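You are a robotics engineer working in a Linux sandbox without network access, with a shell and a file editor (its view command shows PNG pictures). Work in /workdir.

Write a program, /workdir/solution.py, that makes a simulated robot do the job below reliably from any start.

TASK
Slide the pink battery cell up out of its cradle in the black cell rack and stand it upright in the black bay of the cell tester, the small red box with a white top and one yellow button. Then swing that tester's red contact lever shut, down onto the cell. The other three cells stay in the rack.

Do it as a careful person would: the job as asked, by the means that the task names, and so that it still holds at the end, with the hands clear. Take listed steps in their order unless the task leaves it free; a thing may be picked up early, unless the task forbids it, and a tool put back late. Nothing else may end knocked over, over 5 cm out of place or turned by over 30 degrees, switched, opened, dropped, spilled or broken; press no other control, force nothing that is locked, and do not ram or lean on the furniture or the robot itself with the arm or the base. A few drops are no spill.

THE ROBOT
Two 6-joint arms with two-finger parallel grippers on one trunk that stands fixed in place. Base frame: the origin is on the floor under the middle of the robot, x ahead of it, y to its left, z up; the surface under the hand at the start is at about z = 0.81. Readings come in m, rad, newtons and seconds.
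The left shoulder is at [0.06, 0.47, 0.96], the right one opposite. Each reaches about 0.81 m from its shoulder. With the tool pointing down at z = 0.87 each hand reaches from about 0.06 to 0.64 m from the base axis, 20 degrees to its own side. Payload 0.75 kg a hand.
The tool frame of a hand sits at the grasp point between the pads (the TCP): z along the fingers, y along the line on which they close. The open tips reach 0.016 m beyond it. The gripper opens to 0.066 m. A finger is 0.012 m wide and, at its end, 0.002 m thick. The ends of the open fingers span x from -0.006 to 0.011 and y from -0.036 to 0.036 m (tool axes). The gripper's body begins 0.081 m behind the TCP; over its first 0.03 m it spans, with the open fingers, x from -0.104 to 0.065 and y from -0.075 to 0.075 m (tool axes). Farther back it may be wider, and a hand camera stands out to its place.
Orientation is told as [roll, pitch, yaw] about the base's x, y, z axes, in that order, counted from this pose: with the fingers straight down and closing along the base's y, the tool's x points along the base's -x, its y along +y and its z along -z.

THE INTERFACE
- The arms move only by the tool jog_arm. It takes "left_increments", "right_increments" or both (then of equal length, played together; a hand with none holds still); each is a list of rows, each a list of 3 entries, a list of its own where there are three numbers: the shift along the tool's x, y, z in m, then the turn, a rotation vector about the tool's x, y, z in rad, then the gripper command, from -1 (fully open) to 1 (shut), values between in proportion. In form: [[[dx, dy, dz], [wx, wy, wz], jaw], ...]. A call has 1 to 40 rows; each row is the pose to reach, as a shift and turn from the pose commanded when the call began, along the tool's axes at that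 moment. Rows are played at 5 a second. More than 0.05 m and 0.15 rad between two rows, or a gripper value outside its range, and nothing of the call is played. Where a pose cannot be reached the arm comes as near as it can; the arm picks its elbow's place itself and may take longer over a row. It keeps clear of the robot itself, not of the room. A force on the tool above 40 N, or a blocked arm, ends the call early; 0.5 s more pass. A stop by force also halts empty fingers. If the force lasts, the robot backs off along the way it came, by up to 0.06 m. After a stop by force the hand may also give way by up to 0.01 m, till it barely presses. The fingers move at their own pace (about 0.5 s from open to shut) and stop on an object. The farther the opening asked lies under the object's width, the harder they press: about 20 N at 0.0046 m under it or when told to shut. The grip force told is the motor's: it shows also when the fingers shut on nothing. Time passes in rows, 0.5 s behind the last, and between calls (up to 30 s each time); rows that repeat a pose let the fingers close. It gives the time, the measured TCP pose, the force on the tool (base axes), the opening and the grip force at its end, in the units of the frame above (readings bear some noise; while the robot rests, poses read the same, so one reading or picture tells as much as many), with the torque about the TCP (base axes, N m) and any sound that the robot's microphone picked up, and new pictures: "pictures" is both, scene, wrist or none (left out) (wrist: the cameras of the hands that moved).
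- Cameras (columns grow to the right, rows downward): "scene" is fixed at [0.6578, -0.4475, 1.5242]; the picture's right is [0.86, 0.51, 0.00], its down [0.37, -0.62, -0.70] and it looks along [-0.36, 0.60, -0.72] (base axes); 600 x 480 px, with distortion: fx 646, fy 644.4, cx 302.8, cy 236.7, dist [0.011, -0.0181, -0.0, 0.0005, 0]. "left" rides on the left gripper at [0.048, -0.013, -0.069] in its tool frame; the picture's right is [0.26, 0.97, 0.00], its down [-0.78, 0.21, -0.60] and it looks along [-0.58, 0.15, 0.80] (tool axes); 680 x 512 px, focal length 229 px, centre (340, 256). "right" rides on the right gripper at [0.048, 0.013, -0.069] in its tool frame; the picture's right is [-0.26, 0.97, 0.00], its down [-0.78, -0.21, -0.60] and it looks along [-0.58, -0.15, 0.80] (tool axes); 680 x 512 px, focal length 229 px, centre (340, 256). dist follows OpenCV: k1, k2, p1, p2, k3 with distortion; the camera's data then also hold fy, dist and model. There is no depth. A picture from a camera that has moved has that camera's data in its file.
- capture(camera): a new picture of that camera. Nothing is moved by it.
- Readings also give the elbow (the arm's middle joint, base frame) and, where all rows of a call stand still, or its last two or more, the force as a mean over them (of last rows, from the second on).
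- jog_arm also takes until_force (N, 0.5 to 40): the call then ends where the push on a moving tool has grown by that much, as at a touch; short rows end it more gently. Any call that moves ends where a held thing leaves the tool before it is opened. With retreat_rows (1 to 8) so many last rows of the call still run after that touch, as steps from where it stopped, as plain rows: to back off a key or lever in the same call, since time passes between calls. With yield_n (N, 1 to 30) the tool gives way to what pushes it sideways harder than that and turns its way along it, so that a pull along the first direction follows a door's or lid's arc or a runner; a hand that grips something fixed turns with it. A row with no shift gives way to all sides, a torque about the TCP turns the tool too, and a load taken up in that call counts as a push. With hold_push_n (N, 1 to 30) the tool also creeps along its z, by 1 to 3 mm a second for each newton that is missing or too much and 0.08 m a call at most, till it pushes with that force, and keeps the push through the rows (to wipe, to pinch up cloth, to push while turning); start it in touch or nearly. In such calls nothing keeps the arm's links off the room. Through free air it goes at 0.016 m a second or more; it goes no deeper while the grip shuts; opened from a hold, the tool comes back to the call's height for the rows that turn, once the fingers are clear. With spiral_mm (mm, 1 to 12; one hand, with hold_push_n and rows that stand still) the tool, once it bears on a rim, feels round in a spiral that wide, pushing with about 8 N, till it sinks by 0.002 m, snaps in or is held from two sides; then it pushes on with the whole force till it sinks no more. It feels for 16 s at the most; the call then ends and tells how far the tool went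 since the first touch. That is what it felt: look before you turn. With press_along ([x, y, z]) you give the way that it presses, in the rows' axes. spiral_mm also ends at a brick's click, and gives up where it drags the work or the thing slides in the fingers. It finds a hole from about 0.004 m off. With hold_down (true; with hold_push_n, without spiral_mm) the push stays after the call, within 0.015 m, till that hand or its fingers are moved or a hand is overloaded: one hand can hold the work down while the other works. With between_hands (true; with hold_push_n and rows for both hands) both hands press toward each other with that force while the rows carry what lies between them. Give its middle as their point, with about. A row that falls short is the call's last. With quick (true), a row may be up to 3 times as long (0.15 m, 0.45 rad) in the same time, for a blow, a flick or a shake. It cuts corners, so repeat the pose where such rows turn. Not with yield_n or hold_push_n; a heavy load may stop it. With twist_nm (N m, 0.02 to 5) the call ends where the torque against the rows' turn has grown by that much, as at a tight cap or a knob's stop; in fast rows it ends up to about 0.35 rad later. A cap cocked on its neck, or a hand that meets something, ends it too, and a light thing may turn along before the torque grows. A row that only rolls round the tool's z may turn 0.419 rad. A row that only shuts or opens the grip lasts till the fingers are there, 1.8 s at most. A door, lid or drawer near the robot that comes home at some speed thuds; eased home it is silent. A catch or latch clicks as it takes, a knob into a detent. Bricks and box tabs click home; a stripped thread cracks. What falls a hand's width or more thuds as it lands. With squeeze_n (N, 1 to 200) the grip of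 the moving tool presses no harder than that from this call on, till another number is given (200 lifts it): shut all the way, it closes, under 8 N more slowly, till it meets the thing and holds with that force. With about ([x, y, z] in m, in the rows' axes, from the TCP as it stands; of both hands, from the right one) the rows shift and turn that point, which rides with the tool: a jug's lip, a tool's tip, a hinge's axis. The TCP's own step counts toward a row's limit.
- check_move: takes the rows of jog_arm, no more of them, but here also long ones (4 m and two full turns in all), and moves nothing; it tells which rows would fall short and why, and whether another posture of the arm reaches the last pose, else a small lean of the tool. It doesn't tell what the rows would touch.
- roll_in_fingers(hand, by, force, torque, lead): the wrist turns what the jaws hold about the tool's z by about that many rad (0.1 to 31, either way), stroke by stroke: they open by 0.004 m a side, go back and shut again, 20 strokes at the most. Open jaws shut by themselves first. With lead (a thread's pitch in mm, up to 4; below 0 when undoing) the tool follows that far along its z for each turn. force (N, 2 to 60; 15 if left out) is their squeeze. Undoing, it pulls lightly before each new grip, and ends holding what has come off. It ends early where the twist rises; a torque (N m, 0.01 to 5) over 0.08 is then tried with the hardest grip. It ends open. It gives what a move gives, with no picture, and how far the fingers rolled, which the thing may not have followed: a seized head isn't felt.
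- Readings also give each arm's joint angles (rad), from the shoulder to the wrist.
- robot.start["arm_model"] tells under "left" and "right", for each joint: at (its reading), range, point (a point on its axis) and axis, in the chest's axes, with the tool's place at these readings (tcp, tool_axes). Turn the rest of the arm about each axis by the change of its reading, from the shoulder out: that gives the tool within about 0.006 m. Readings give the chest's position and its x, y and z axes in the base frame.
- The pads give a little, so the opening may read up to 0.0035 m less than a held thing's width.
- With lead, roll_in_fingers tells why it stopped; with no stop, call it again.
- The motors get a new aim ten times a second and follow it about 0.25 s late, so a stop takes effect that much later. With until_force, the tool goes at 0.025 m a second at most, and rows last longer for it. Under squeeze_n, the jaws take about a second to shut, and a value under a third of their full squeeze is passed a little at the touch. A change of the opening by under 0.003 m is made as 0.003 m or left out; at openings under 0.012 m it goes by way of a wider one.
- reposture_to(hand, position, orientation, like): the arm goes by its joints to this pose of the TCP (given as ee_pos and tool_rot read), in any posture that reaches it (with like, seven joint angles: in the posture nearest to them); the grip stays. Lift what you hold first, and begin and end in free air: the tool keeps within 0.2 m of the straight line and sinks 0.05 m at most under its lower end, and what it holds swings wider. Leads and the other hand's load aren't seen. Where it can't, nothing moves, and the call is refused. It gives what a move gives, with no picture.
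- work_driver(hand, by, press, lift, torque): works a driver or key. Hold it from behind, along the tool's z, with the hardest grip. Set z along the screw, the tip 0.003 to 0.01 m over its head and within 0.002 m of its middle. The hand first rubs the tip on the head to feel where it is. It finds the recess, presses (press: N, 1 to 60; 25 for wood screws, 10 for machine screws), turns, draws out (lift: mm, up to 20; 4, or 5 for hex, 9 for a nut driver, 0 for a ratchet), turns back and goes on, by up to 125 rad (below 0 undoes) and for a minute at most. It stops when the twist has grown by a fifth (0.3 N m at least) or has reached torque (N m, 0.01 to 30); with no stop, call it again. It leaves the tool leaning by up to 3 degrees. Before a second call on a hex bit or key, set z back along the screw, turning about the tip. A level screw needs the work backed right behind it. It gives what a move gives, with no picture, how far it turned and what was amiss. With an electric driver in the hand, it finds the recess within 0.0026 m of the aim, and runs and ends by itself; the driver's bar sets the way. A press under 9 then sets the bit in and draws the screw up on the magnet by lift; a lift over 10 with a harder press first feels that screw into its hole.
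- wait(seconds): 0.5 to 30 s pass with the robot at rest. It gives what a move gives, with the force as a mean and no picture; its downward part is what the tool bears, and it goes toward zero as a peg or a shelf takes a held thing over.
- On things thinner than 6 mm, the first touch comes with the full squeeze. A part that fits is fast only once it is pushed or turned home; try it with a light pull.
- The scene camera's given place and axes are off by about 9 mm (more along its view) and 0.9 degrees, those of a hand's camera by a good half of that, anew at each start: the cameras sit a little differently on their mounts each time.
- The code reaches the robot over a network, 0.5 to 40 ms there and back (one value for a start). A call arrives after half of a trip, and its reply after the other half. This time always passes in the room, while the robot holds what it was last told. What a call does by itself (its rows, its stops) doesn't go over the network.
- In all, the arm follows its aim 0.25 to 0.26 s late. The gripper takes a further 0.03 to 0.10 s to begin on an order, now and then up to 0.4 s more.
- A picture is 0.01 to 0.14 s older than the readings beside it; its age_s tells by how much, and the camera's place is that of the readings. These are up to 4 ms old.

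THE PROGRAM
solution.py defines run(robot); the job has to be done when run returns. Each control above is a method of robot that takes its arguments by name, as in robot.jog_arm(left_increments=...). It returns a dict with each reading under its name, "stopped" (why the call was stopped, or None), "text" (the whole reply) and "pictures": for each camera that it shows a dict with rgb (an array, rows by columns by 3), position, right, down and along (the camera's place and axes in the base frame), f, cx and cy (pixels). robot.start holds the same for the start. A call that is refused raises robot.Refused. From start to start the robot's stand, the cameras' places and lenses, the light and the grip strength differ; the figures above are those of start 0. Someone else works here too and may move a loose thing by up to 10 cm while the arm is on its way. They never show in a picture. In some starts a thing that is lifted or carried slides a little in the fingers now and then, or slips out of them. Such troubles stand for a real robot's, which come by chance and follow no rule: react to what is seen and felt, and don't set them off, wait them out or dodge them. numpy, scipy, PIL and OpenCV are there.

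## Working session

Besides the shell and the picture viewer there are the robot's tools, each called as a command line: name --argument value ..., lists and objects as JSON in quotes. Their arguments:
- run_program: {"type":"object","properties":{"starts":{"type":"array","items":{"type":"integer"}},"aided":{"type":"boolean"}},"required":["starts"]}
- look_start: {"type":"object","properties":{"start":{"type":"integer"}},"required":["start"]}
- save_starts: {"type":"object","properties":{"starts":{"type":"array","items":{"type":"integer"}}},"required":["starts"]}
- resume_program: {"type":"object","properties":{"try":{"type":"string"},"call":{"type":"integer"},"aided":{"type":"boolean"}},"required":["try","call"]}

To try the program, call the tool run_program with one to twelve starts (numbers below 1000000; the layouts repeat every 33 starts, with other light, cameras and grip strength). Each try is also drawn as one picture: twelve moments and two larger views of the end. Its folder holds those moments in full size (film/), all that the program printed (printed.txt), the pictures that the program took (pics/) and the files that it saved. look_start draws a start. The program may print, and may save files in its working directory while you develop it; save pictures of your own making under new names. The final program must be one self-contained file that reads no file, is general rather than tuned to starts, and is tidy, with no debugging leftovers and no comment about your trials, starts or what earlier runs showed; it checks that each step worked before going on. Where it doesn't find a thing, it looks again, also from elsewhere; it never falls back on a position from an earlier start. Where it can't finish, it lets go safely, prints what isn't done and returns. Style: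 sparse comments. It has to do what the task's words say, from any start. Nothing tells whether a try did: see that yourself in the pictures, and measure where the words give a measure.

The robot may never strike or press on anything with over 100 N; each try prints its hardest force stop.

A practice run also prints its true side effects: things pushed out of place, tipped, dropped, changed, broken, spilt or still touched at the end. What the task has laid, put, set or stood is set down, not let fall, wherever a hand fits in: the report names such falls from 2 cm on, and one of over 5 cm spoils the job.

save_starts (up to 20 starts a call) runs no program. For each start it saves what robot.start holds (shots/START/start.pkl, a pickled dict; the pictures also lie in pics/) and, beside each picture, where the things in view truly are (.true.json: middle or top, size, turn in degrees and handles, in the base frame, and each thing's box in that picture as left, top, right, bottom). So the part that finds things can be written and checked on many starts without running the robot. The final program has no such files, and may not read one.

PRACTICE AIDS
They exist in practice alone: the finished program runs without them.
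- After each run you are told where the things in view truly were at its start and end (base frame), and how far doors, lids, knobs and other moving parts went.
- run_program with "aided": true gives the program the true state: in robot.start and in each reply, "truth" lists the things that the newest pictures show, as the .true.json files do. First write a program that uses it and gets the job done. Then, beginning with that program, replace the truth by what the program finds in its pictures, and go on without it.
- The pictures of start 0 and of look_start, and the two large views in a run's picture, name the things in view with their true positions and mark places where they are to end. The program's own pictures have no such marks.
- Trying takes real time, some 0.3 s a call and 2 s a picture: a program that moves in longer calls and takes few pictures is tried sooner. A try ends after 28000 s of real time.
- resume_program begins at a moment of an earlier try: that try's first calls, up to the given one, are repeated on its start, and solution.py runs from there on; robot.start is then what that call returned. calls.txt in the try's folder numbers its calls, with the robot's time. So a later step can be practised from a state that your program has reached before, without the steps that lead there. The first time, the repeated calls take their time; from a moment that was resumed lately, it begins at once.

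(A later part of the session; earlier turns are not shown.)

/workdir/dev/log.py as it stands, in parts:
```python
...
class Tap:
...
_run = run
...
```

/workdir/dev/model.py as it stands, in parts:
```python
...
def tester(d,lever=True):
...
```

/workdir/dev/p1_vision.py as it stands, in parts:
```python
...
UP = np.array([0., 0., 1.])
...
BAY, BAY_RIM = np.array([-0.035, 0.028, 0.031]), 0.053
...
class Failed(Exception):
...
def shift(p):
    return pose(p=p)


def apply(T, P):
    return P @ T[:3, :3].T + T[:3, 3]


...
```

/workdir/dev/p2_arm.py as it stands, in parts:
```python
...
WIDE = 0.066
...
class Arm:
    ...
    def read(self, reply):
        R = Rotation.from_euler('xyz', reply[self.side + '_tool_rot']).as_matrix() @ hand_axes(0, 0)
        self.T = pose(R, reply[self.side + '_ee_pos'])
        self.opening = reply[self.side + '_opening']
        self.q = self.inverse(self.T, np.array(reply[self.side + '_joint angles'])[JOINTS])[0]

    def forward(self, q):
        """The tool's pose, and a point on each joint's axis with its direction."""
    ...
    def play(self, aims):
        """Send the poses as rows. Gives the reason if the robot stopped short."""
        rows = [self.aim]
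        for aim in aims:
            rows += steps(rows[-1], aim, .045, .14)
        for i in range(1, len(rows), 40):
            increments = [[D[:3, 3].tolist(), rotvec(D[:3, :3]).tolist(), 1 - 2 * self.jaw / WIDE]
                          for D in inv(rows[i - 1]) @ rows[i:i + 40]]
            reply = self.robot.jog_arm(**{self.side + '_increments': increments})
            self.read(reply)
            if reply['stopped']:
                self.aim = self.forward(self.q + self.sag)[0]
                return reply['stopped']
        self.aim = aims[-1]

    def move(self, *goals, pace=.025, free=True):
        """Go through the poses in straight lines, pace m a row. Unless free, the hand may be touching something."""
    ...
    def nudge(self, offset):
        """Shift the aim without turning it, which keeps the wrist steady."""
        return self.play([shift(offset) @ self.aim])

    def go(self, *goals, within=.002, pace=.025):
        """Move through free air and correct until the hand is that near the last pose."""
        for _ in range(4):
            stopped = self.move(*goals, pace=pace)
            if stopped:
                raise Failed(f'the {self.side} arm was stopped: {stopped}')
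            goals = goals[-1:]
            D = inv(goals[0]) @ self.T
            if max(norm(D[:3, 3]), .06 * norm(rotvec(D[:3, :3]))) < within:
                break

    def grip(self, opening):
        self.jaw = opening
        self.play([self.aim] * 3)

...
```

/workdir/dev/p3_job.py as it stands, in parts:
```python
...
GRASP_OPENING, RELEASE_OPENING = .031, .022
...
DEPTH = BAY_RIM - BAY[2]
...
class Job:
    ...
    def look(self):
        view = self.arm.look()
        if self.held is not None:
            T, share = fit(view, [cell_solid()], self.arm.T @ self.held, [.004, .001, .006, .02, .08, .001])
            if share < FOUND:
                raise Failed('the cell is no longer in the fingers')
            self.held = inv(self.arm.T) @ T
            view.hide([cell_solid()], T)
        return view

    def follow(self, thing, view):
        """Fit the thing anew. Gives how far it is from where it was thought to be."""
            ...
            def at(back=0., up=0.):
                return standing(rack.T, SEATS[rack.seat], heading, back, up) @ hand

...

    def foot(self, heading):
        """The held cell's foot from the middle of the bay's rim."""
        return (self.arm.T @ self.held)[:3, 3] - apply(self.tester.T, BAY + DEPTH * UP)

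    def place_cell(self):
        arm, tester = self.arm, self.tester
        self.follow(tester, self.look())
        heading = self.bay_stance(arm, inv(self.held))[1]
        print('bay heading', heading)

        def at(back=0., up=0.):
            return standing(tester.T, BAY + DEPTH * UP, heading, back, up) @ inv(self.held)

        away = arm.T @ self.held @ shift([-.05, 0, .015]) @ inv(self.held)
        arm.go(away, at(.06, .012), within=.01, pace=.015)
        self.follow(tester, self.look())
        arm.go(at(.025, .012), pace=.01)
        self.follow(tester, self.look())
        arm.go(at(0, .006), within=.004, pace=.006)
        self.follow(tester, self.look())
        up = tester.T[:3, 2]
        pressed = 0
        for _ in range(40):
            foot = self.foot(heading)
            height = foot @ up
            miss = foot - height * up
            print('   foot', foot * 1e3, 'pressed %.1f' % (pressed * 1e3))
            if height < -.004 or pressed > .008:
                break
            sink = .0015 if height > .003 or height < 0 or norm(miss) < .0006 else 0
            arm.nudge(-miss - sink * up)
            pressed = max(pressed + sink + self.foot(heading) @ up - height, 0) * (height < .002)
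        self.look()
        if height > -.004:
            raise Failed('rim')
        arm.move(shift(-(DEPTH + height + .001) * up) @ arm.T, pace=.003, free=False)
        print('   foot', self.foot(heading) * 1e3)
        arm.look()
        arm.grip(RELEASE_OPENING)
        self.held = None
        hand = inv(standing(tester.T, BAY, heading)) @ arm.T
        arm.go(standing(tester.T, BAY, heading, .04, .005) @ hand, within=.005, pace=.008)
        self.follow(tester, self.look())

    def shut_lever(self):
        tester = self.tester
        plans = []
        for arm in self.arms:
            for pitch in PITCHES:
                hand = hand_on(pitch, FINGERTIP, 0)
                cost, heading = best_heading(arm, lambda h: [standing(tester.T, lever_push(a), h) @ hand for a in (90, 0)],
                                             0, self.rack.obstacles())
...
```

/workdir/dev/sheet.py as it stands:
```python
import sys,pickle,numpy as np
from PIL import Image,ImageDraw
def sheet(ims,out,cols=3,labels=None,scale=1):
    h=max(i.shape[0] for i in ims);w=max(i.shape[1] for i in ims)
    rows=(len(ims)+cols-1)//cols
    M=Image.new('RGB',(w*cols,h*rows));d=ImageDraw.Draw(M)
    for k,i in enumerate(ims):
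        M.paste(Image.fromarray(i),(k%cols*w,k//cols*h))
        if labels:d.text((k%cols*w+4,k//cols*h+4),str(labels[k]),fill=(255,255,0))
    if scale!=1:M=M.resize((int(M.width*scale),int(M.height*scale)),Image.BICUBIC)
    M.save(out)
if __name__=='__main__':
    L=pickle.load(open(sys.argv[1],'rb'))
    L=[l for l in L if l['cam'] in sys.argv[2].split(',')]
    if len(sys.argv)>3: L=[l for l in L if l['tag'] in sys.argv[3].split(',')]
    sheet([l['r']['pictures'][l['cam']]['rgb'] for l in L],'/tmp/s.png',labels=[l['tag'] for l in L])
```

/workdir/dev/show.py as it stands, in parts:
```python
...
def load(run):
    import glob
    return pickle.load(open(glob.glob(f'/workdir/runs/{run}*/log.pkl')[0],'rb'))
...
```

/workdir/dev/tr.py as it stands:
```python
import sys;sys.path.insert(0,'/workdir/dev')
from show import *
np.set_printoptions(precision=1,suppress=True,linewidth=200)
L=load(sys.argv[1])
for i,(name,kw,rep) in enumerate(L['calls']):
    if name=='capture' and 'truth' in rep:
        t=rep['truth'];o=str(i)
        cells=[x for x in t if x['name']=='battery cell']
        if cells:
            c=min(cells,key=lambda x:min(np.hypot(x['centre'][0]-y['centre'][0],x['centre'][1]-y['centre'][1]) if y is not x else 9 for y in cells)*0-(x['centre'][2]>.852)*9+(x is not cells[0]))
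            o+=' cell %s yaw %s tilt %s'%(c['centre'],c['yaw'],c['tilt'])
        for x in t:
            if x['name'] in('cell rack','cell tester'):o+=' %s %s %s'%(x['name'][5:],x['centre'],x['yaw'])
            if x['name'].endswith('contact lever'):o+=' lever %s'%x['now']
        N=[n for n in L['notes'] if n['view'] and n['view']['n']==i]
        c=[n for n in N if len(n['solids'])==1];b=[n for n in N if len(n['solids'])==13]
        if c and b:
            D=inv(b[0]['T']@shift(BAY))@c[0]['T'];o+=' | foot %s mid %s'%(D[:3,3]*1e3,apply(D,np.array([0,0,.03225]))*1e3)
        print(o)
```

```bash
cd /workdir; ls; cat build.sh; ls runs; cat runs/008_start2/printed.txt | tail -50; python dev/tr.py 008
```

```text
build.sh
dev
mont.py
pics
runs
shots
solution.py
start0
summ.py
cd /workdir && cat dev/p1_vision.py dev/p2_arm.py dev/p3_job.py $( [ "$1" = final ] || echo dev/log.py ) > solution.py && python3 -c "import ast;ast.parse(open('solution.py').read())"
003_start2
004_start1
004_start5
005_start1
006_start1
007_start1
008_start2
1 fit 4 1.00 [-2.7  1.9 -3.9] [-0.1  0.2 -0. ]
2 fit 4 0.97 [-6.4 -1.5  2.6] [ 0.  -0.2 -0.2]
3 move r [ 320. -380. 1070.] err [-1.2 -1.6  1.5] 1.2 deg F [9.0, 5.8, 7.2] q 2.10 1.19
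4 move l [ 442.4  141.6 1010.3] err [-1.7  1.2 -4.4] 0.8 deg F [0.6, -2.6, 6.6] q 1.61 0.91
left 0 70.0
6 move l [451.4 134.7 914. ] err [-0.6 -2.4 -2.6] 0.2 deg F [2.9, -1.2, 4.9] q 1.92 0.93
7 move l [451.4 134.7 914. ] err [1.1 0.3 0.5] 0.3 deg F [6.4, -12.1, -7.6] q 1.92 0.94
8 fit 15 0.83 [ 5.  -0.9  4.4] [-1.1 -1.  -0.5]
9 move l [489.7 135.  866.6] err [ 1.4  0.9 -0.3] 0.3 deg F [-9.4, 8.3, 6.2] q 1.84 0.90
10 fit 15 0.88 [-0.5  0.2  0.5] [-0.2 -0.2 -0.2]
11 move l [518.9 135.5 867.2] err [-0.5 -2.8 -0.8] 0.5 deg F [-9.0, 9.4, 6.2] q 1.76 0.86
12 move l [518.9 135.5 867.2] err [-0.1  0.5 -1.9] 0.2 deg F [9.2, -12.1, -9.6] q 1.76 0.87
13 fit 15 0.72 [ 0.2 -1.2 -0.4] [-0.1 -0.  -0.1]
14 move l [519.1 134.4 866.8] err [ 1.3 -0.4  0.9] 0.4 deg F [-3.0, 5.0, -4.5] q 1.75 0.87
15 move l [519.1 134.4 866.8] err [ 0.3  0.1 -0.2] 0.3 deg F [9.3, -10.4, -8.5] q 1.76 0.87
17 move l [519.  134.8 878.8] err [-0.5  0.2 -1. ] 0.2 deg F [6.0, -7.0, -10.8] q 1.77 0.86
18 move l [518.8 135.5 900.8] err [-0.2 -0.2 -2.2] 0.1 deg F [-0.5, 0.3, -9.6] q 1.76 0.85
19 fit 1 0.86 [-0.5 -0.3  0.7] [-0.1 -0.   0. ]
19 fit 13 0.87 [-0.4 -0.8  8. ] [-1.  -0.6 -1. ]
bay heading 0
20 move l [474.8 -13.5 929.7] err [ 1.2  1.9 -6.2] 0.5 deg F [-8.3, 20.8, 2.5] q 1.19 1.03
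21 fit 1 0.89 [-0.2 -0.1 -0.6] [-0.  -1.5 -0. ]
21 fit 13 0.92 [-2.  -1.5 -7.7] [ 0.2 -0.1  0.3]
22 move l [509.  -15.9 923. ] err [ 1.1  0.3 -2.8] 0.5 deg F [-12.1, 20.6, 3.4] q 1.04 0.99
23 move l [509.  -15.9 923. ] err [-0.7  0.1 -5.2] 0.6 deg F [13.1, -22.8, -7.5] q 1.04 0.99
24 move l [509.  -15.9 923. ] err [-1.5  1.7 -4.9] 0.6 deg F [10.0, -16.1, -8.2] q 1.06 0.99
25 move l [509.  -15.9 923. ] err [-0.9  0.5 -1.5] 0.3 deg F [-0.6, 1.5, -5.0] q 1.05 0.99
26 fit 1 0.83 [ 0.5  0.  -0.2] [ 0.1 -1.1 -0. ]
26 fit 13 0.88 [-1.  -1.  -0.4] [-0.   0.2  0.2]
27 move l [533.8 -17.1 917.1] err [-0.1  1.3  2.3] 0.5 deg F [-13.3, 20.8, 2.7] q 0.93 0.97
28 fit 1 0.84 [-0.2 -0.1  0.2] [-0.3  0.8  0. ]
28 fit 13 0.86 [ 0.  -0.9  0.1] [ 0.   0.1 -0.1]
   foot [-0.5  2.2  8.3] pressed 0.0
   foot [0.6 0.3 6.5] pressed 0.0
   foot [0.3 0.1 5.5] pressed 0.0
   foot [ 0.7 -0.7  3.6] pressed 0.0
   foot [ 0.5 -1.2  2.3] pressed 0.0
   foot [-0.6  1.  -3. ] pressed 0.0
   foot [-0.6  1.  -3.1] pressed 1.4
   foot [ 0.4 -0.4 -1. ] pressed 5.0
   foot [ 0.1 -0.7 -2.2] pressed 5.3
   foot [ 0.3 -0.8 -1.9] pressed 7.1
   foot [ 0.5 -0.7 -1.7] pressed 8.7
39 fit 1 0.90 [-0.1 -0.   0.5] [-0.3  1.3  0. ]
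Not done: rim
1 cell [0.522, 0.13, 0.849] yaw -90.0 tilt 0 lever 95.0 rack [0.55, 0.13, 0.823] -90.0 tester [0.57, -0.05, 0.862] -90.0
2 cell [0.522, 0.13, 0.849] yaw -90.0 tilt 0 lever 95.0 rack [0.55, 0.13, 0.823] -90.0 tester [0.57, -0.05, 0.862] -90.0
5 cell [0.522, 0.13, 0.849] yaw -90.0 tilt 0 lever 95.0 rack [0.55, 0.13, 0.823] -90.0 tester [0.57, -0.05, 0.862] -90.0
8 cell [0.522, 0.13, 0.849] yaw -90.0 tilt 0 lever 95.0 rack [0.55, 0.13, 0.823] -90.0 tester [0.57, -0.05, 0.862] -90.0
10 cell [0.522, 0.13, 0.849] yaw -90.0 tilt 0 lever 95.0 rack [0.55, 0.13, 0.823] -90.0 tester [0.57, -0.05, 0.862] -90.0
13 cell [0.522, 0.13, 0.849] yaw -90.0 tilt 0 lever 95.0 rack [0.55, 0.13, 0.823] -90.0 tester [0.57, -0.05, 0.862] -90.0
19 cell [0.522, 0.131, 0.882] yaw -90.0 tilt 0 lever 95.0 rack [0.548, 0.132, 0.823] -91.0 tester [0.57, -0.05, 0.862] -90.0 | foot [-11.8 150.    7.4] mid [-12.  150.   39.6]
21 cell [0.479, -0.016, 0.908] yaw -81.0 tilt 1 lever 95.0 tester [0.57, -0.05, 0.862] -90.0 rack [0.548, 0.132, 0.823] -91.0 | foot [-56.3   6.3  35. ] mid [-57.3   6.3  67.2]
26 cell [0.511, -0.019, 0.906] yaw -81.0 tilt 1 lever 95.0 tester [0.57, -0.05, 0.862] -90.0 rack [0.548, 0.132, 0.823] -91.0 | foot [-24.7   2.8  32.6] mid [-25.3   2.6  64.8]
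28 cell [0.536, -0.02, 0.904] yaw -80.0 tilt 2 lever 95.0 tester [0.57, -0.05, 0.862] -90.0 rack [0.548, 0.132, 0.823] -91.0 | foot [-0.5  2.  30.4] mid [-0.1  2.3 62.6]
39 cell [0.537, -0.023, 0.894] yaw -81.0 tilt 2 lever 95.0 tester [0.57, -0.05, 0.862] -90.0 rack [0.548, 0.132, 0.823] -91.0
```

```bash
cd /workdir; cat runs/008_start2/calls.txt | cut -c1-150 | sed -n 20,42p; python - <<'E'
import sys;sys.path.insert(0,'dev')
from show import *
L=load('008')
print(L['calls'][27][2]['text'])
for i in range(27,39):
    r=L['calls'][i][2]
    if 'left_force' in r: print(i,np.array(r['left_ee_pos'])*1e3,r['left_force'],r['left_tool_rot'])
print([x for x in L['calls'][28][2]['truth']])
E
```

```text
20 31.3 s jog_arm
21 31.3 s capture
22 33.2 s jog_arm
23 34.4 s jog_arm
24 35.5 s jog_arm
25 36.6 s jog_arm
26 36.7 s capture
27 38.7 s jog_arm
28 38.7 s capture
29 39.5 s jog_arm
30 40.2 s jog_arm
31 41.0 s jog_arm
32 41.7 s jog_arm
33 42.4 s jog_arm
34 43.1 s jog_arm
35 43.9 s jog_arm
36 44.6 s jog_arm
37 45.4 s jog_arm
38 46.1 s jog_arm
39 46.1 s capture
time: 38.7
left_ee_pos: [0.5337, -0.0158, 0.9194]
left_tool_rot: [-0.076, -1.178, 0.079]
left_force: [-13.3, 20.8, 2.7]
left_torque: [0.23, -0.14, 0.34]
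left_opening: 0.0166
left_gripper_force: 25.8
left_joint angles: [1.033, 0.949, 0.0, 0.927, -1.299, 0.965, 1.712]
left_elbow: [0.2031, 0.2308, 1.0859]
right_ee_pos: [0.3187, -0.3816, 1.0715]
right_tool_rot: [0.021, -0.44, -0.007]
right_force: [7.5, 6.0, 5.6]
right_torque: [-0.13, 0.16, -0.1]
right_opening: 0.0659
right_gripper_force: 0.1
right_joint angles: [0.454, -0.553, 0.0, 2.105, -0.185, 1.187, 0.49]
right_elbow: [-0.036, -0.5169, 1.2471]
left joints allow a turn about the tool's z of: [4.712, -1.222]
chest position: [-0.0001, -0.0001, 0.96]
chest axes: [[1.0, 0.0, 0.0], [0.0, 1.0, 0.0], [0.0, 0.0, 1.0]]
27 [533.7 -15.8 919.4] [-13.3, 20.8, 2.7] [-0.076, -1.178, 0.079]
29 [534.8 -17.6 917.6] [-13.9, 22.2, 3.7] [-0.082, -1.178, 0.084]
30 [534.6 -17.8 916.6] [-13.4, 21.4, 2.5] [-0.082, -1.176, 0.084]
31 [535.  -18.6 914.7] [-10.2, 18.1, 3.1] [-0.082, -1.176, 0.084]
32 [534.8 -18.9 913.3] [2.0, -6.6, 3.1] [-0.094, -1.176, 0.092]
33 [533.9 -17.1 908.1] [5.4, -11.0, 0.4] [-0.072, -1.173, 0.071]
34 [533.9 -17.1 908. ] [-1.8, 2.3, 2.0] [-0.07, -1.173, 0.07]
35 [534.7 -18.4 910.1] [-13.6, 22.1, 3.7] [-0.078, -1.176, 0.077]
36 [534.5 -18.5 908.9] [-6.5, 11.0, 3.1] [-0.087, -1.175, 0.086]
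37 [534.6 -18.5 909.2] [3.2, -5.3, 2.6] [-0.091, -1.176, 0.091]
38 [534.7 -18.4 909.3] [1.0, -2.7, 4.4] [-0.093, -1.178, 0.093]
[{'name': 'battery cell', 'centre': [0.536, -0.02, 0.904], 'size': [0.018, 0.018, 0.064], 'yaw': -80.0, 'tilt': 2, 'foot_top_z': [0.871, 0.936]}, {'name': 'cell tester bay', 'top': [0.535, -0.022, 0.841], 'size': [0.02, 0.02], 'yaw': -90.0}, {'name': 'cell tester bay contact lever', 'centre': [0.535, 0.009, 0.93], 'handles': [[0.535, 0.011, 0.946]], 'moves': 'turns', 'axis': [-1.0, 0.0, 0.0], 'pivot': [0.535, 0.006, 0.909], 'now': 95.0, 'shut_open': [0.0, 95.0]}, {'name': 'cell tester test button', 'centre': [0.54, -0.082, 0.843], 'handles': [[0.54, -0.082, 0.848]], 'moves': 'slides', 'axis': [0.0, 0.0, -1.0], 'now': -0.0, 'shut_open': [0.0, 0.003]}, {'name': 'cell tester', 'centre': [0.57, -0.05, 0.862], 'size': [0.12, 0.14, 0.104], 'yaw': -90.0, 'tilt': 0, 'foot_top_z': [0.81, 0.914]}, {'name': 'battery cell', 'centre': [0.519, 0.086, 0.849], 'size': [0.018, 0.018, 0.064], 'yaw': -91.0, 'tilt': 0, 'foot_top_z': [0.817, 0.881]}, {'name': 'cell rack', 'centre': [0.548, 0.132, 0.823], 'size': [0.14, 0.1, 0.027], 'yaw': -91.0, 'tilt': 0, 'foot_top_z': [0.81, 0.837]}, {'name': 'battery cell', 'centre': [0.521, 0.178, 0.849], 'size': [0.018, 0.018, 0.064], 'yaw': -91.0, 'tilt': 0, 'foot_top_z': [0.817, 0.881]}, {'name': 'battery cell', 'centre': [0.577, 0.177, 0.849], 'size': [0.018, 0.018, 0.064], 'yaw': -91.0, 'tilt': 0, 'foot_top_z': [0.817, 0.881]}, {'name': 'second power console direct current switch', 'centre': [0.695, -0.24, 0.91], 'handles': [[0.691, -0.24, 0.9]], 'moves': 'turns', 'axis': [0.0, -1.0, 0.0], 'pivot': [0.697, -0.24, 0.91], 'now': -7.0, 'shut_open': [-7.0, 7.0]}, {'name': 'clamp meter', 'centre': [0.526, -0.317, 0.827], 'size':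 [0.066, 0.206, 0.034], 'yaw': -168.0, 'tilt': 0, 'foot_top_z': [0.81, 0.844]}, {'name': 'second power console voltage knob', 'centre': [0.691, 0.27, 0.925], 'handles': [[0.687, 0.27, 0.925]], 'moves': 'turns', 'axis': [1.0, 0.0, 0.0], 'pivot': [0.701, 0.27, 0.925], 'now': -0.0, 'shut_open': [0.0, 228.0]}, {'name': 'second clamp meter jaw trigger', 'centre': [0.56, -0.361, 0.827], 'handles': [[0.576, -0.315, 0.827]], 'moves': 'turns', 'axis': [0.0, 0.0, 1.0], 'pivot': [0.546, -0.356, 0.827], 'now': -0.0, 'shut_open': [0.0, 28.0]}, {'name': 'second power console direct voltage knob', 'centre': [0.691, -0.34, 0.93], 'handles': [[0.687, -0.34, 0.93]], 'moves': 'turns', 'axis': [1.0, 0.0, 0.0], 'pivot': [0.701, -0.34, 0.93], 'now': 0.0, 'shut_open': [0.0, 240.0]}, {'name': 'second desk right drawer', 'centre': [0.482, -0.29, 0.691], 'handles': [[0.298, -0.29, 0.698]], 'moves': 'slides', 'axis': [-1.0, 0.0, 0.0], 'now': 0.0, 'shut_open': [0.0, 0.32]}, {'name': 'second resistance box tens knob', 'centre': [0.73, 0.061, 1.265], 'handles': [[0.726, 0.061, 1.265]], 'moves': 'turns', 'axis': [1.0, 0.0, 0.0], 'pivot': [0.74, 0.061, 1.265], 'now': 0.0, 'shut_open': [0.0, 270.0]}]
```

```bash
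cd /workdir; cat > dev/x1.py <<'E'
import numpy as np, pickle
from scipy.spatial.transform import Rotation
np.set_printoptions(precision=1, suppress=True, linewidth=170)
def run(robot):
    calls=[]
    def rd(r):
        calls.append(r)
        print(r['time'],np.array(r['left_ee_pos'])*1e3,r['left_tool_rot'],r['left_force'],r['left_opening'],r['stopped'])
        for l in r['text'].split('\n'):
            if not l.startswith(('left','right','chest','time')): print('   ',l)
        for x in r.get('truth',[]):
            if x['name'] in('cell tester',) or x['name']=='battery cell' and abs(x['centre'][1]+.02)<.03: print('   ',x['name'],x['centre'],x['yaw'],x['tilt'])
        return Rotation.from_euler('xyz',r['left_tool_rot']).as_matrix()@np.diag([-1.,1,-1])
    R=rd(robot.start)
    down=R.T@[0,0,-1.]
    R=rd(robot.jog_arm(left_increments=[[(down*d).tolist(),[0,0,0],1] for d in (.002,.004,.006,.008)],pictures='wrist'))
    down=R.T@[0,0,-1.]
    R=rd(robot.jog_arm(left_increments=[[[0,0,0],[0,0,0],1]]*5,hold_push_n=8,spiral_mm=4,press_along=down.tolist(),pictures='wrist'))
    rd(robot.jog_arm(left_increments=[[[0,0,0],[0,0,0],1]]*1,pictures='wrist'))
    pickle.dump(calls,open('x.pkl','wb'))
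E
cp dev/x1.py solution.py
```

```text
(no output)
```

resume_program --try "008_start2" --call 27 --aided true

```text
start 2: the program ran to its end; ended at 60 s after 3 calls; force stops 0; side effects: cell is still touched; picture: runs/009_start2/film.png
truly, at the start (base frame, m): battery cell middle [0.522, 0.13, 0.849], turned -90.0 degrees; cell tester bay top [0.535, -0.022, 0.841], turned -90.0 degrees; cell tester bay contact lever middle [0.535, 0.009, 0.93], turned to 95.0 degrees (shut 0.0, open 95.0); battery cell middle [0.522, 0.176, 0.849], turned -90.0 degrees; battery cell middle [0.522, 0.084, 0.849], turned -90.0 degrees; cell rack middle [0.55, 0.13, 0.823], turned -90.0 degrees; battery cell middle [0.578, 0.176, 0.849], turned -90.0 degrees; cell tester test button middle [0.54, -0.082, 0.843], slid to -0.0 (shut 0.0, open 0.003); cell tester middle [0.57, -0.05, 0.862], turned -90.0 degrees; clamp meter middle [0.526, -0.317, 0.827], turned -168.0 degrees; second power console voltage knob middle [0.691, 0.27, 0.925], turned to -0.0 degrees (shut 0.0, open 228.0); second desk left drawer middle [0.482, 0.31, 0.691], slid to 0.0 (shut 0.0, open 0.32)
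truly, at the end (base frame, m): battery cell middle [0.537, -0.024, 0.874], turned -81.0 degrees; cell tester bay top [0.539, -0.024, 0.841], turned -91.0 degrees; cell tester bay contact lever middle [0.539, 0.007, 0.93], turned to 95.0 degrees (shut 0.0, open 95.0); cell tester test button middle [0.543, -0.084, 0.844], slid to -0.0 (shut 0.0, open 0.003); cell tester middle [0.573, -0.052, 0.862], turned -91.0 degrees; battery cell middle [0.519, 0.086, 0.849], turned -91.0 degrees; cell rack middle [0.548, 0.132, 0.823], turned -91.0 degrees; battery cell middle [0.521, 0.178, 0.849], turned -91.0 degrees; battery cell middle [0.577, 0.177, 0.849], turned -91.0 degrees; second power console direct current switch middle [0.695, -0.24, 0.91], turned to -7.0 degrees (shut -7.0, open 7.0); clamp meter middle [0.526, -0.317, 0.827], turned -168.0 degrees; clamp meter second range knob middle [0.525, -0.315, 0.854], turned to 0.0 degrees (shut 0.0, open 150.0); second desk right drawer middle [0.482, -0.29, 0.691], slid to 0.0 (shut 0.0, open 0.32); second power console voltage knob middle [0.691, 0.27, 0.925], turned to -0.0 degrees (shut 0.0, open 228.0); second clamp meter jaw trigger middle [0.56, -0.361, 0.827], turned to -0.0 degrees (shut 0.0, open 28.0); second power console direct voltage knob middle [0.691, -0.34, 0.93], turned to 0.0 degrees (shut 0.0, open 240.0)
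truly, parts that move: cell tester bay contact lever turns from 0 (shut) to 95 (open) degrees: 95 at the start, 95 to 95 on the way, 95 at the end; cell tester test button slides from 0 (shut) to 3 (open) mm: -0 at the start, -0 to -0 on the way, -0 at the end; second power console voltage knob turns from 0 (shut) to 228 (open) degrees: -0 at the start, -0 to -0 on the way, -0 at the end; second desk left drawer slides from 0 (shut) to 320 (open) mm: 0 at the start, 0 to 0 on the way, 0 at the end; second clamp meter jaw trigger turns from 0 (shut) to 28 (open) degrees: -0 at the start, -0 to -0 on the way, -0 at the end; second power console direct voltage knob turns from 0 (shut) to 240 (open) degrees: 0 at the start, 0 to 0 on the way, 0 at the end; second desk right drawer slides from 0 (shut) to 320 (open) mm: 0 at the start, 0 to 0 on the way, 0 at the end; second power console direct current switch turns from -7 (shut) to 7 (open) degrees: -7 at the start, -7 to -7 on the way, -7 at the end
38.7 [533.6 -15.4 919.3] [-0.077, -1.178, 0.079] [-13.8, 21.7, 2.5] 0.0166 None
    battery cell [0.536, -0.02, 0.904] -80.0 2
    cell tester [0.57, -0.05, 0.862] -90.0 0
40.0 [533.8 -16.  911.1] [-0.073, -1.173, 0.079] [-13.4, 21.6, 4.3] 0.0166 None
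    battery cell [0.536, -0.02, 0.895] -80.0 2
    cell tester [0.57, -0.05, 0.862] -90.0 0
58.9 [535.8 -18.3 885.1] [-0.157, -1.223, 0.08] [15.7, -20.0, 9.1] 0.0166 None
    the left tool went since the first touch: [0.001, -0.0006, -0.0044]
    battery cell [0.537, -0.024, 0.874] -81.0 2
    cell tester [0.573, -0.052, 0.862] -91.0 0
59.7 [535.8 -18.3 885.1] [-0.157, -1.223, 0.08] [15.3, -19.6, 9.4] 0.0166 None
    battery cell [0.537, -0.024, 0.874] -81.0 2
    cell tester [0.573, -0.052, 0.862] -91.0 0
```

```bash
cd /workdir; ls runs/009_start2 runs/009_start2/pics; cat dev/sheet.py; python - <<'E'
import pickle,sys,cv2,numpy as np
sys.path.insert(0,'dev')
from sheet import sheet
C=pickle.load(open('runs/009_start2/x.pkl','rb'))
ims=[cv2.resize(c['pictures']['left']['rgb'][60:330,200:520],None,fx=2,fy=2,interpolation=cv2.INTER_CUBIC) for c in C[1:3]]
sheet(ims,'/tmp/s.png',cols=2)
print(C[2]['text'])
E
```

```text
runs/009_start2:
calls.txt
film
film.png
pics
printed.txt
solution.py
x.pkl

runs/009_start2/pics:
035_left.json
035_left.png
036_left.json
036_left.png
038_left.json
038_left.png
import sys,pickle,numpy as np
from PIL import Image,ImageDraw
def sheet(ims,out,cols=3,labels=None,scale=1):
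    h=max(i.shape[0] for i in ims);w=max(i.shape[1] for i in ims)
    rows=(len(ims)+cols-1)//cols
    M=Image.new('RGB',(w*cols,h*rows));d=ImageDraw.Draw(M)
    for k,i in enumerate(ims):
        M.paste(Image.fromarray(i),(k%cols*w,k//cols*h))
        if labels:d.text((k%cols*w+4,k//cols*h+4),str(labels[k]),fill=(255,255,0))
    if scale!=1:M=M.resize((int(M.width*scale),int(M.height*scale)),Image.BICUBIC)
    M.save(out)
if __name__=='__main__':
    L=pickle.load(open(sys.argv[1],'rb'))
    L=[l for l in L if l['cam'] in sys.argv[2].split(',')]
    if len(sys.argv)>3: L=[l for l in L if l['tag'] in sys.argv[3].split(',')]
    sheet([l['r']['pictures'][l['cam']]['rgb'] for l in L],'/tmp/s.png',labels=[l['tag'] for l in L])
time: 58.9
left_ee_pos: [0.5358, -0.0183, 0.8851]
left_tool_rot: [-0.157, -1.223, 0.08]
left_force: [15.7, -20.0, 9.1]
left_mean force: [-1.03, -0.27, 10.83]
left_torque: [0.03, -0.18, 0.45]
left_opening: 0.0166
left_gripper_force: 26.5
left_joint angles: [1.023, 0.974, 0.0, 1.035, -1.48, 0.866, 1.916]
left_elbow: [0.2071, 0.2299, 1.0792]
right_ee_pos: [0.3188, -0.3817, 1.0711]
right_tool_rot: [0.022, -0.44, -0.006]
right_force: [8.1, 6.3, 6.0]
right_mean force: [7.7, 5.74, 5.98]
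right_torque: [-0.11, 0.18, -0.09]
right_opening: 0.0659
right_gripper_force: 0.0
right_joint angles: [0.454, -0.553, 0.0, 2.105, -0.183, 1.187, 0.49]
right_elbow: [-0.036, -0.5172, 1.2469]
left joints allow a turn about the tool's z of: [4.887, -1.047]
the left tool went since the first touch: [0.001, -0.0006, -0.0044]
chest position: [-0.0001, -0.0002, 0.96]
chest axes: [[1.0, 0.0, 0.0001], [0.0, 1.0, 0.0001], [-0.0001, -0.0001, 1.0]]
```

View /tmp/s.png

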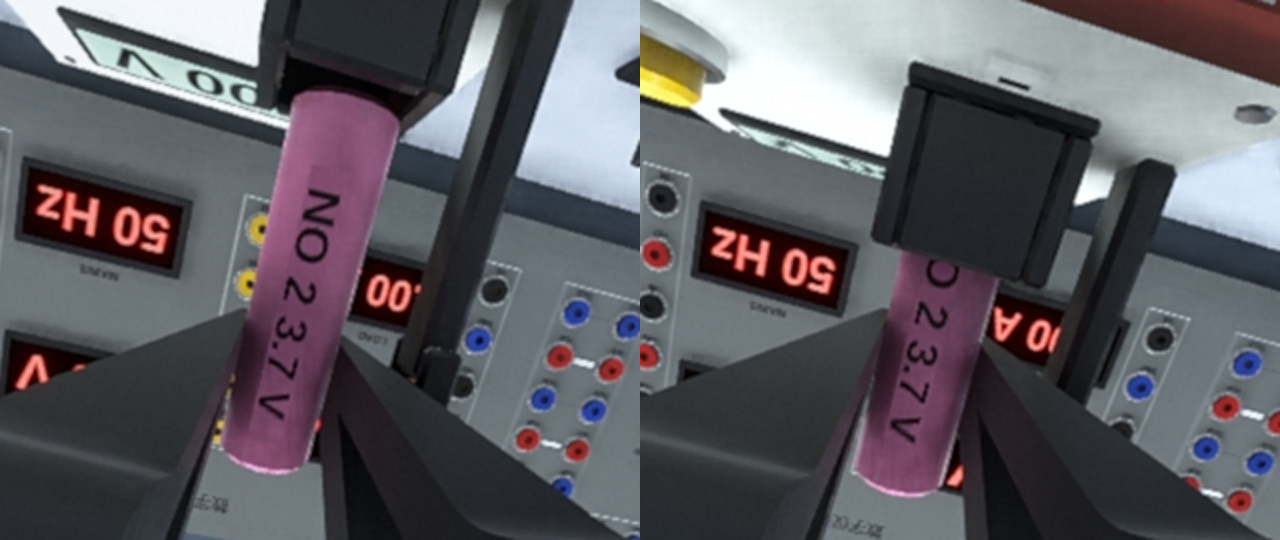

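```bash
cd /workdir; python - <<'E'
import re
s=open('dev/p3_job.py').read()
a=s.index("        up = tester.T[:3, 2]\n        pressed = 0"); b=s.index("        arm.look()\n        arm.grip(RELEASE_OPENING)")
s=s[:a]+'''        up = tester.T[:3, 2]

        def foot():
            offset = (arm.T @ self.held)[:3, 3] - apply(tester.T, BAY + DEPTH * UP)
            print('   foot', offset * 1e3)
            return offset - (offset @ up) * up, offset @ up

        for attempt in range(4):
            for _ in range(10):
                miss, height = foot()
                if norm(miss) < .0005 and height < .008:
                    break
                arm.nudge(-miss * (norm(miss) > .0005) + np.clip(.006 - height, -.002, .002) * up)
            arm.move(shift(-(height + .007) * up - miss) @ arm.T, pace=.002, free=False)
            foot()
            self.follow(tester, self.look())
            miss, height = foot()
            if height > -.003:
                arm.feel(-up)
                self.follow(tester, self.look())
                miss, height = foot()
            if height < -.003:
                break
            arm.go(at(0, .007), within=.004, pace=.006)
            self.follow(tester, self.look())
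        else:
            raise Failed('rim')
        if height > -DEPTH + .002:
            arm.move(shift(-(DEPTH + height + .001) * up) @ arm.T, pace=.003, free=False)
        foot()
'''+s[b:]
a=s.index("    def foot(self, heading):"); b=s.index("    def place_cell")
s=s[:a]+s[b:]
open('dev/p3_job.py','w').write(s)
s=open('dev/p2_arm.py').read()
s=s.replace('''    def go(self''','''    def feel(self, direction):
        """Press that way and let the robot feel round for the hole."""
        rows = [[[0, 0, 0], [0, 0, 0], 1 - 2 * self.jaw / WIDE]] * 3
        self.read(self.robot.jog_arm(**{self.side + '_increments': rows}, hold_push_n=6, spiral_mm=3,
                                     press_along=(direction @ self.aim[:3, :3]).tolist()))
        self.aim = self.forward(self.q + self.sag)[0]

    def go(self''')
open('dev/p2_arm.py','w').write(s)
s=open('dev/log.py').read()
s=s.replace('''            return r
        return call''','''                if 'since the first' in line:
                    print('  FEEL', len(self.calls) - 1, line[-30:])
            return r
        return call''')
s=s.replace('''def run(robot):
    global TAP
    TAP = Tap(robot)
    try:
        _run(TAP)
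    finally:
''','''def run(robot):
    global TAP
    TAP = Tap(robot)
    out, sys.stdout = sys.stdout, open('dev.txt', 'w')
    try:
        _run(TAP)
    finally:
        sys.stdout.close()
        sys.stdout = out
        print(*[l for l in open('dev.txt') if l.startswith(('Not done', 'Done', '!'))], end='')
''')
open('dev/log.py','w').write(s)
E
sh build.sh; grep -n "commanded\|hold_push" -r dev/*.py | head
```

```text
dev/p2_arm.py:101:        self.read(self.robot.jog_arm(**{self.side + '_increments': rows}, hold_push_n=6, spiral_mm=3,
dev/x1.py:18:    R=rd(robot.jog_arm(left_increments=[[[0,0,0],[0,0,0],1]]*5,hold_push_n=8,spiral_mm=4,press_along=down.tolist(),pictures='wrist'))
```

run_program --starts '[2,3,4]' --aided true

```text
start 2: the program ran to its end; ended at 28 s after 19 calls; force stops 0; side effects: cell on the floor; picture: runs/010_start2/film.png
truly, at the start (base frame, m): battery cell middle [0.522, 0.13, 0.849], turned -90.0 degrees; cell tester bay top [0.535, -0.022, 0.841], turned -90.0 degrees; cell tester bay contact lever middle [0.535, 0.009, 0.93], turned to 95.0 degrees (shut 0.0, open 95.0); battery cell middle [0.522, 0.176, 0.849], turned -90.0 degrees; battery cell middle [0.522, 0.084, 0.849], turned -90.0 degrees; cell rack middle [0.55, 0.13, 0.823], turned -90.0 degrees; battery cell middle [0.578, 0.176, 0.849], turned -90.0 degrees; cell tester test button middle [0.54, -0.082, 0.843], slid to -0.0 (shut 0.0, open 0.003); cell tester middle [0.57, -0.05, 0.862], turned -90.0 degrees; clamp meter middle [0.526, -0.317, 0.827], turned -168.0 degrees; second power console voltage knob middle [0.691, 0.27, 0.925], turned to -0.0 degrees (shut 0.0, open 228.0); second desk left drawer middle [0.482, 0.31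, 0.691], slid to 0.0 (shut 0.0, open 0.32)
truly, at the end (base frame, m): battery cell middle [0.387, 0.065, 0.819], turned -178.0 degrees; cell tester bay top [0.535, -0.022, 0.841], turned -90.0 degrees; cell tester bay contact lever middle [0.535, 0.009, 0.93], turned to 95.0 degrees (shut 0.0, open 95.0); battery cell middle [0.519, 0.085, 0.849], turned -91.0 degrees; battery cell middle [0.52, 0.177, 0.849], turned -91.0 degrees; cell rack middle [0.548, 0.131, 0.823], turned -91.0 degrees; battery cell middle [0.576, 0.176, 0.849], turned -91.0 degrees; cell tester middle [0.57, -0.05, 0.862], turned -90.0 degrees; cell tester test button middle [0.54, -0.082, 0.843], slid to -0.0 (shut 0.0, open 0.003); second power console voltage knob middle [0.691, 0.27, 0.925], turned to -0.0 degrees (shut 0.0, open 228.0); clamp meter second range knob middle [0.525, -0.315, 0.854], turned to 0.0 degrees (shut 0.0, open 150.0); clamp meter middle [0.526, -0.317, 0.827], turned -168.0 degrees; second clamp meter jaw trigger middle [0.56, -0.361, 0.827], turned to -0.0 degrees (shut 0.0, open 28.0); second power console direct voltage knob middle [0.691, -0.34, 0.93], turned to 0.0 degrees (shut 0.0, open 240.0); second power console start button middle [0.695, 0.462, 0.89], slid to -0.0 (shut 0.0, open 0.003); second desk right drawer middle [0.482, -0.29, 0.691], slid to 0.0 (shut 0.0, open 0.32)
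truly, parts that move: cell tester bay contact lever turns from 0 (shut) to 95 (open) degrees: 95 at the start, 95 to 95 on the way, 95 at the end; cell tester test button slides from 0 (shut) to 3 (open) mm: -0 at the start, -0 to -0 on the way, -0 at the end; second power console voltage knob turns from 0 (shut) to 228 (open) degrees: -0 at the start, -0 to -0 on the way, -0 at the end; second desk left drawer slides from 0 (shut) to 320 (open) mm: 0 at the start, 0 to 0 on the way, 0 at the end; second clamp meter jaw trigger turns from 0 (shut) to 28 (open) degrees: -0 at the start, -0 to -0 on the way, -0 at the end; second power console direct voltage knob turns from 0 (shut) to 240 (open) degrees: 0 at the start, 0 to 0 on the way, 0 at the end; second desk right drawer slides from 0 (shut) to 320 (open) mm: 0 at the start, 0 to 0 on the way, 0 at the end; second power console direct current switch turns from -7 (shut) to 7 (open) degrees: -7 at the start, -7 to -7 on the way, -7 at the end
Not done: the left arm was stopped: stopped in row 6 (left hand): the held thing left the tool; the commanded pose is now the measured one

start 3: the program ran to its end; ended at 6 s after 3 calls; force stops 0; side effects: none; picture: runs/010_start3/film.png
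truly, at the start (base frame, m): battery cell middle [0.522, 0.08, 0.849], turned -90.0 degrees; cell tester bay top [0.535, -0.072, 0.841], turned -90.0 degrees; cell tester bay contact lever middle [0.535, -0.041, 0.93], turned to 95.0 degrees (shut 0.0, open 95.0); battery cell middle [0.522, 0.126, 0.849], turned -90.0 degrees; battery cell middle [0.522, 0.034, 0.849], turned -90.0 degrees; battery cell middle [0.578, 0.126, 0.849], turned -90.0 degrees; cell rack middle [0.55, 0.08, 0.823], turned -90.0 degrees; cell tester test button middle [0.54, -0.132, 0.843], slid to -0.0 (shut 0.0, open 0.003); second power console voltage knob middle [0.691, 0.22, 0.925], turned to -0.0 degrees (shut 0.0, open 228.0); second desk left drawer middle [0.482, 0.26, 0.691], slid to 0.0 (shut 0.0, open 0.32); cell tester middle [0.57, -0.1, 0.862], turned -90.0 degrees; clamp meter second range knob middle [0.525, -0.365, 0.854], turned to 0.0 degrees (shut 0.0, open 150.0); clamp meter middle [0.526, -0.367, 0.827], turned -168.0 degrees
truly, at the end (base frame, m): battery cell middle [0.522, 0.08, 0.849], turned -90.0 degrees; cell tester bay top [0.535, -0.072, 0.841], turned -90.0 degrees; cell tester bay contact lever middle [0.535, -0.041, 0.93], turned to 95.0 degrees (shut 0.0, open 95.0); cell tester test button middle [0.54, -0.132, 0.843], slid to -0.0 (shut 0.0, open 0.003); battery cell middle [0.522, 0.034, 0.849], turned -90.0 degrees; battery cell middle [0.522, 0.126, 0.849], turned -90.0 degrees; cell tester middle [0.57, -0.1, 0.862], turned -90.0 degrees; second power console start button middle [0.695, 0.412, 0.89], slid to -0.0 (shut 0.0, open 0.003); second power console stop button middle [0.695, 0.47, 0.89], slid to -0.0 (shut 0.0, open 0.003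); battery cell middle [0.578, 0.126, 0.849], turned -90.0 degrees; second desk left drawer middle [0.482, 0.26, 0.691], slid to 0.0 (shut 0.0, open 0.32); second power console voltage knob middle [0.691, 0.22, 0.925], turned to -0.0 degrees (shut 0.0, open 228.0); clamp meter second range knob middle [0.525, -0.365, 0.854], turned to 0.0 degrees (shut 0.0, open 150.0); clamp meter middle [0.526, -0.367, 0.827], turned -168.0 degrees; cell rack middle [0.55, 0.08, 0.823], turned -90.0 degrees
truly, parts that move: cell tester bay contact lever turns from 0 (shut) to 95 (open) degrees: 95 at the start, 95 to 95 on the way, 95 at the end; cell tester test button slides from 0 (shut) to 3 (open) mm: -0 at the start, -0 to -0 on the way, -0 at the end; second power console voltage knob turns from 0 (shut) to 228 (open) degrees: -0 at the start, -0 to -0 on the way, -0 at the end; second desk left drawer slides from 0 (shut) to 320 (open) mm: 0 at the start, 0 to 0 on the way, 0 at the end; clamp meter second range knob turns from 0 (shut) to 150 (open) degrees: 0 at the start, 0 to 0 on the way, 0 at the end; second power console start button slides from 0 (shut) to 3 (open) mm: -0 at the start, -0 to -0 on the way, -0 at the end; second power console stop button slides from 0 (shut) to 3 (open) mm: -0 at the start, -0 to -0 on the way, -0 at the end
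Not done: the right arm cannot reach [0.4 0.1 1. ]

start 4: the program ran to its end; ended at 70 s after 57 calls; force stops 0; side effects: none; picture: runs/010_start4/film.png
truly, at the start (base frame, m): battery cell middle [0.522, 0.18, 0.849], turned -90.0 degrees; cell tester bay top [0.535, 0.028, 0.841], turned -90.0 degrees; cell tester bay contact lever middle [0.535, 0.059, 0.93], turned to 95.0 degrees (shut 0.0, open 95.0); battery cell middle [0.522, 0.226, 0.849], turned -90.0 degrees; battery cell middle [0.522, 0.134, 0.849], turned -90.0 degrees; battery cell middle [0.578, 0.226, 0.849], turned -90.0 degrees; cell rack middle [0.55, 0.18, 0.823], turned -90.0 degrees; cell tester test button middle [0.54, -0.032, 0.843], slid to -0.0 (shut 0.0, open 0.003); second power console voltage knob middle [0.691, 0.32, 0.925], turned to -0.0 degrees (shut 0.0, open 228.0); cell tester middle [0.57, 0.0, 0.862], turned -90.0 degrees; clamp meter second range knob middle [0.525, -0.265, 0.854], turned to 0.0 degrees (shut 0.0, open 150.0); clamp meter middle [0.526, -0.267, 0.827], turned -168.0 degrees; second desk left drawer middle [0.482, 0.36, 0.691], slid to 0.0 (shut 0.0, open 0.32)
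truly, at the end (base frame, m): battery cell middle [0.534, 0.027, 0.873], turned -70.0 degrees; cell tester bay top [0.535, 0.028, 0.841], turned -90.0 degrees; cell tester bay contact lever middle [0.535, 0.035, 0.911], turned to 0.8 degrees (shut 0.0, open 95.0); clamp meter second range knob middle [0.525, -0.265, 0.854], turned to 0.0 degrees (shut 0.0, open 150.0); battery cell middle [0.522, 0.227, 0.849], turned -90.0 degrees; clamp meter middle [0.526, -0.267, 0.827], turned -168.0 degrees; second clamp meter jaw trigger middle [0.56, -0.311, 0.827], turned to -0.0 degrees (shut 0.0, open 28.0); battery cell middle [0.578, 0.227, 0.849], turned -90.0 degrees; battery cell middle [0.522, 0.135, 0.849], turned -90.0 degrees; cell rack middle [0.55, 0.181, 0.823], turned -90.0 degrees; second power console voltage knob middle [0.691, 0.32, 0.925], turned to -0.0 degrees (shut 0.0, open 228.0); second power console direct voltage knob middle [0.691, -0.29, 0.93], turned to 0.0 degrees (shut 0.0, open 240.0); second desk right drawer middle [0.482, -0.24, 0.691], slid to 0.0 (shut 0.0, open 0.32)
truly, parts that move: cell tester bay contact lever turns from 0 (shut) to 95 (open) degrees: 95 at the start, 0.7 to 95 on the way, 0.8 at the end; cell tester test button slides from 0 (shut) to 3 (open) mm: -0 at the start, -0 to -0 on the way, -0 at the end; second power console voltage knob turns from 0 (shut) to 228 (open) degrees: -0 at the start, -0 to -0 on the way, -0 at the end; clamp meter second range knob turns from 0 (shut) to 150 (open) degrees: 0 at the start, 0 to 0 on the way, 0 at the end; second desk left drawer slides from 0 (shut) to 320 (open) mm: 0 at the start, 0 to 0 on the way, 0 at the end; second clamp meter jaw trigger turns from 0 (shut)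 to 28 (open) degrees: -0 at the start, -0 to -0 on the way, -0 at the end; second power console direct voltage knob turns from 0 (shut) to 240 (open) degrees: 0 at the start, 0 to 0 on the way, 0 at the end; second desk right drawer slides from 0 (shut) to 320 (open) mm: 0 at the start, 0 to 0 on the way, 0 at the end
```

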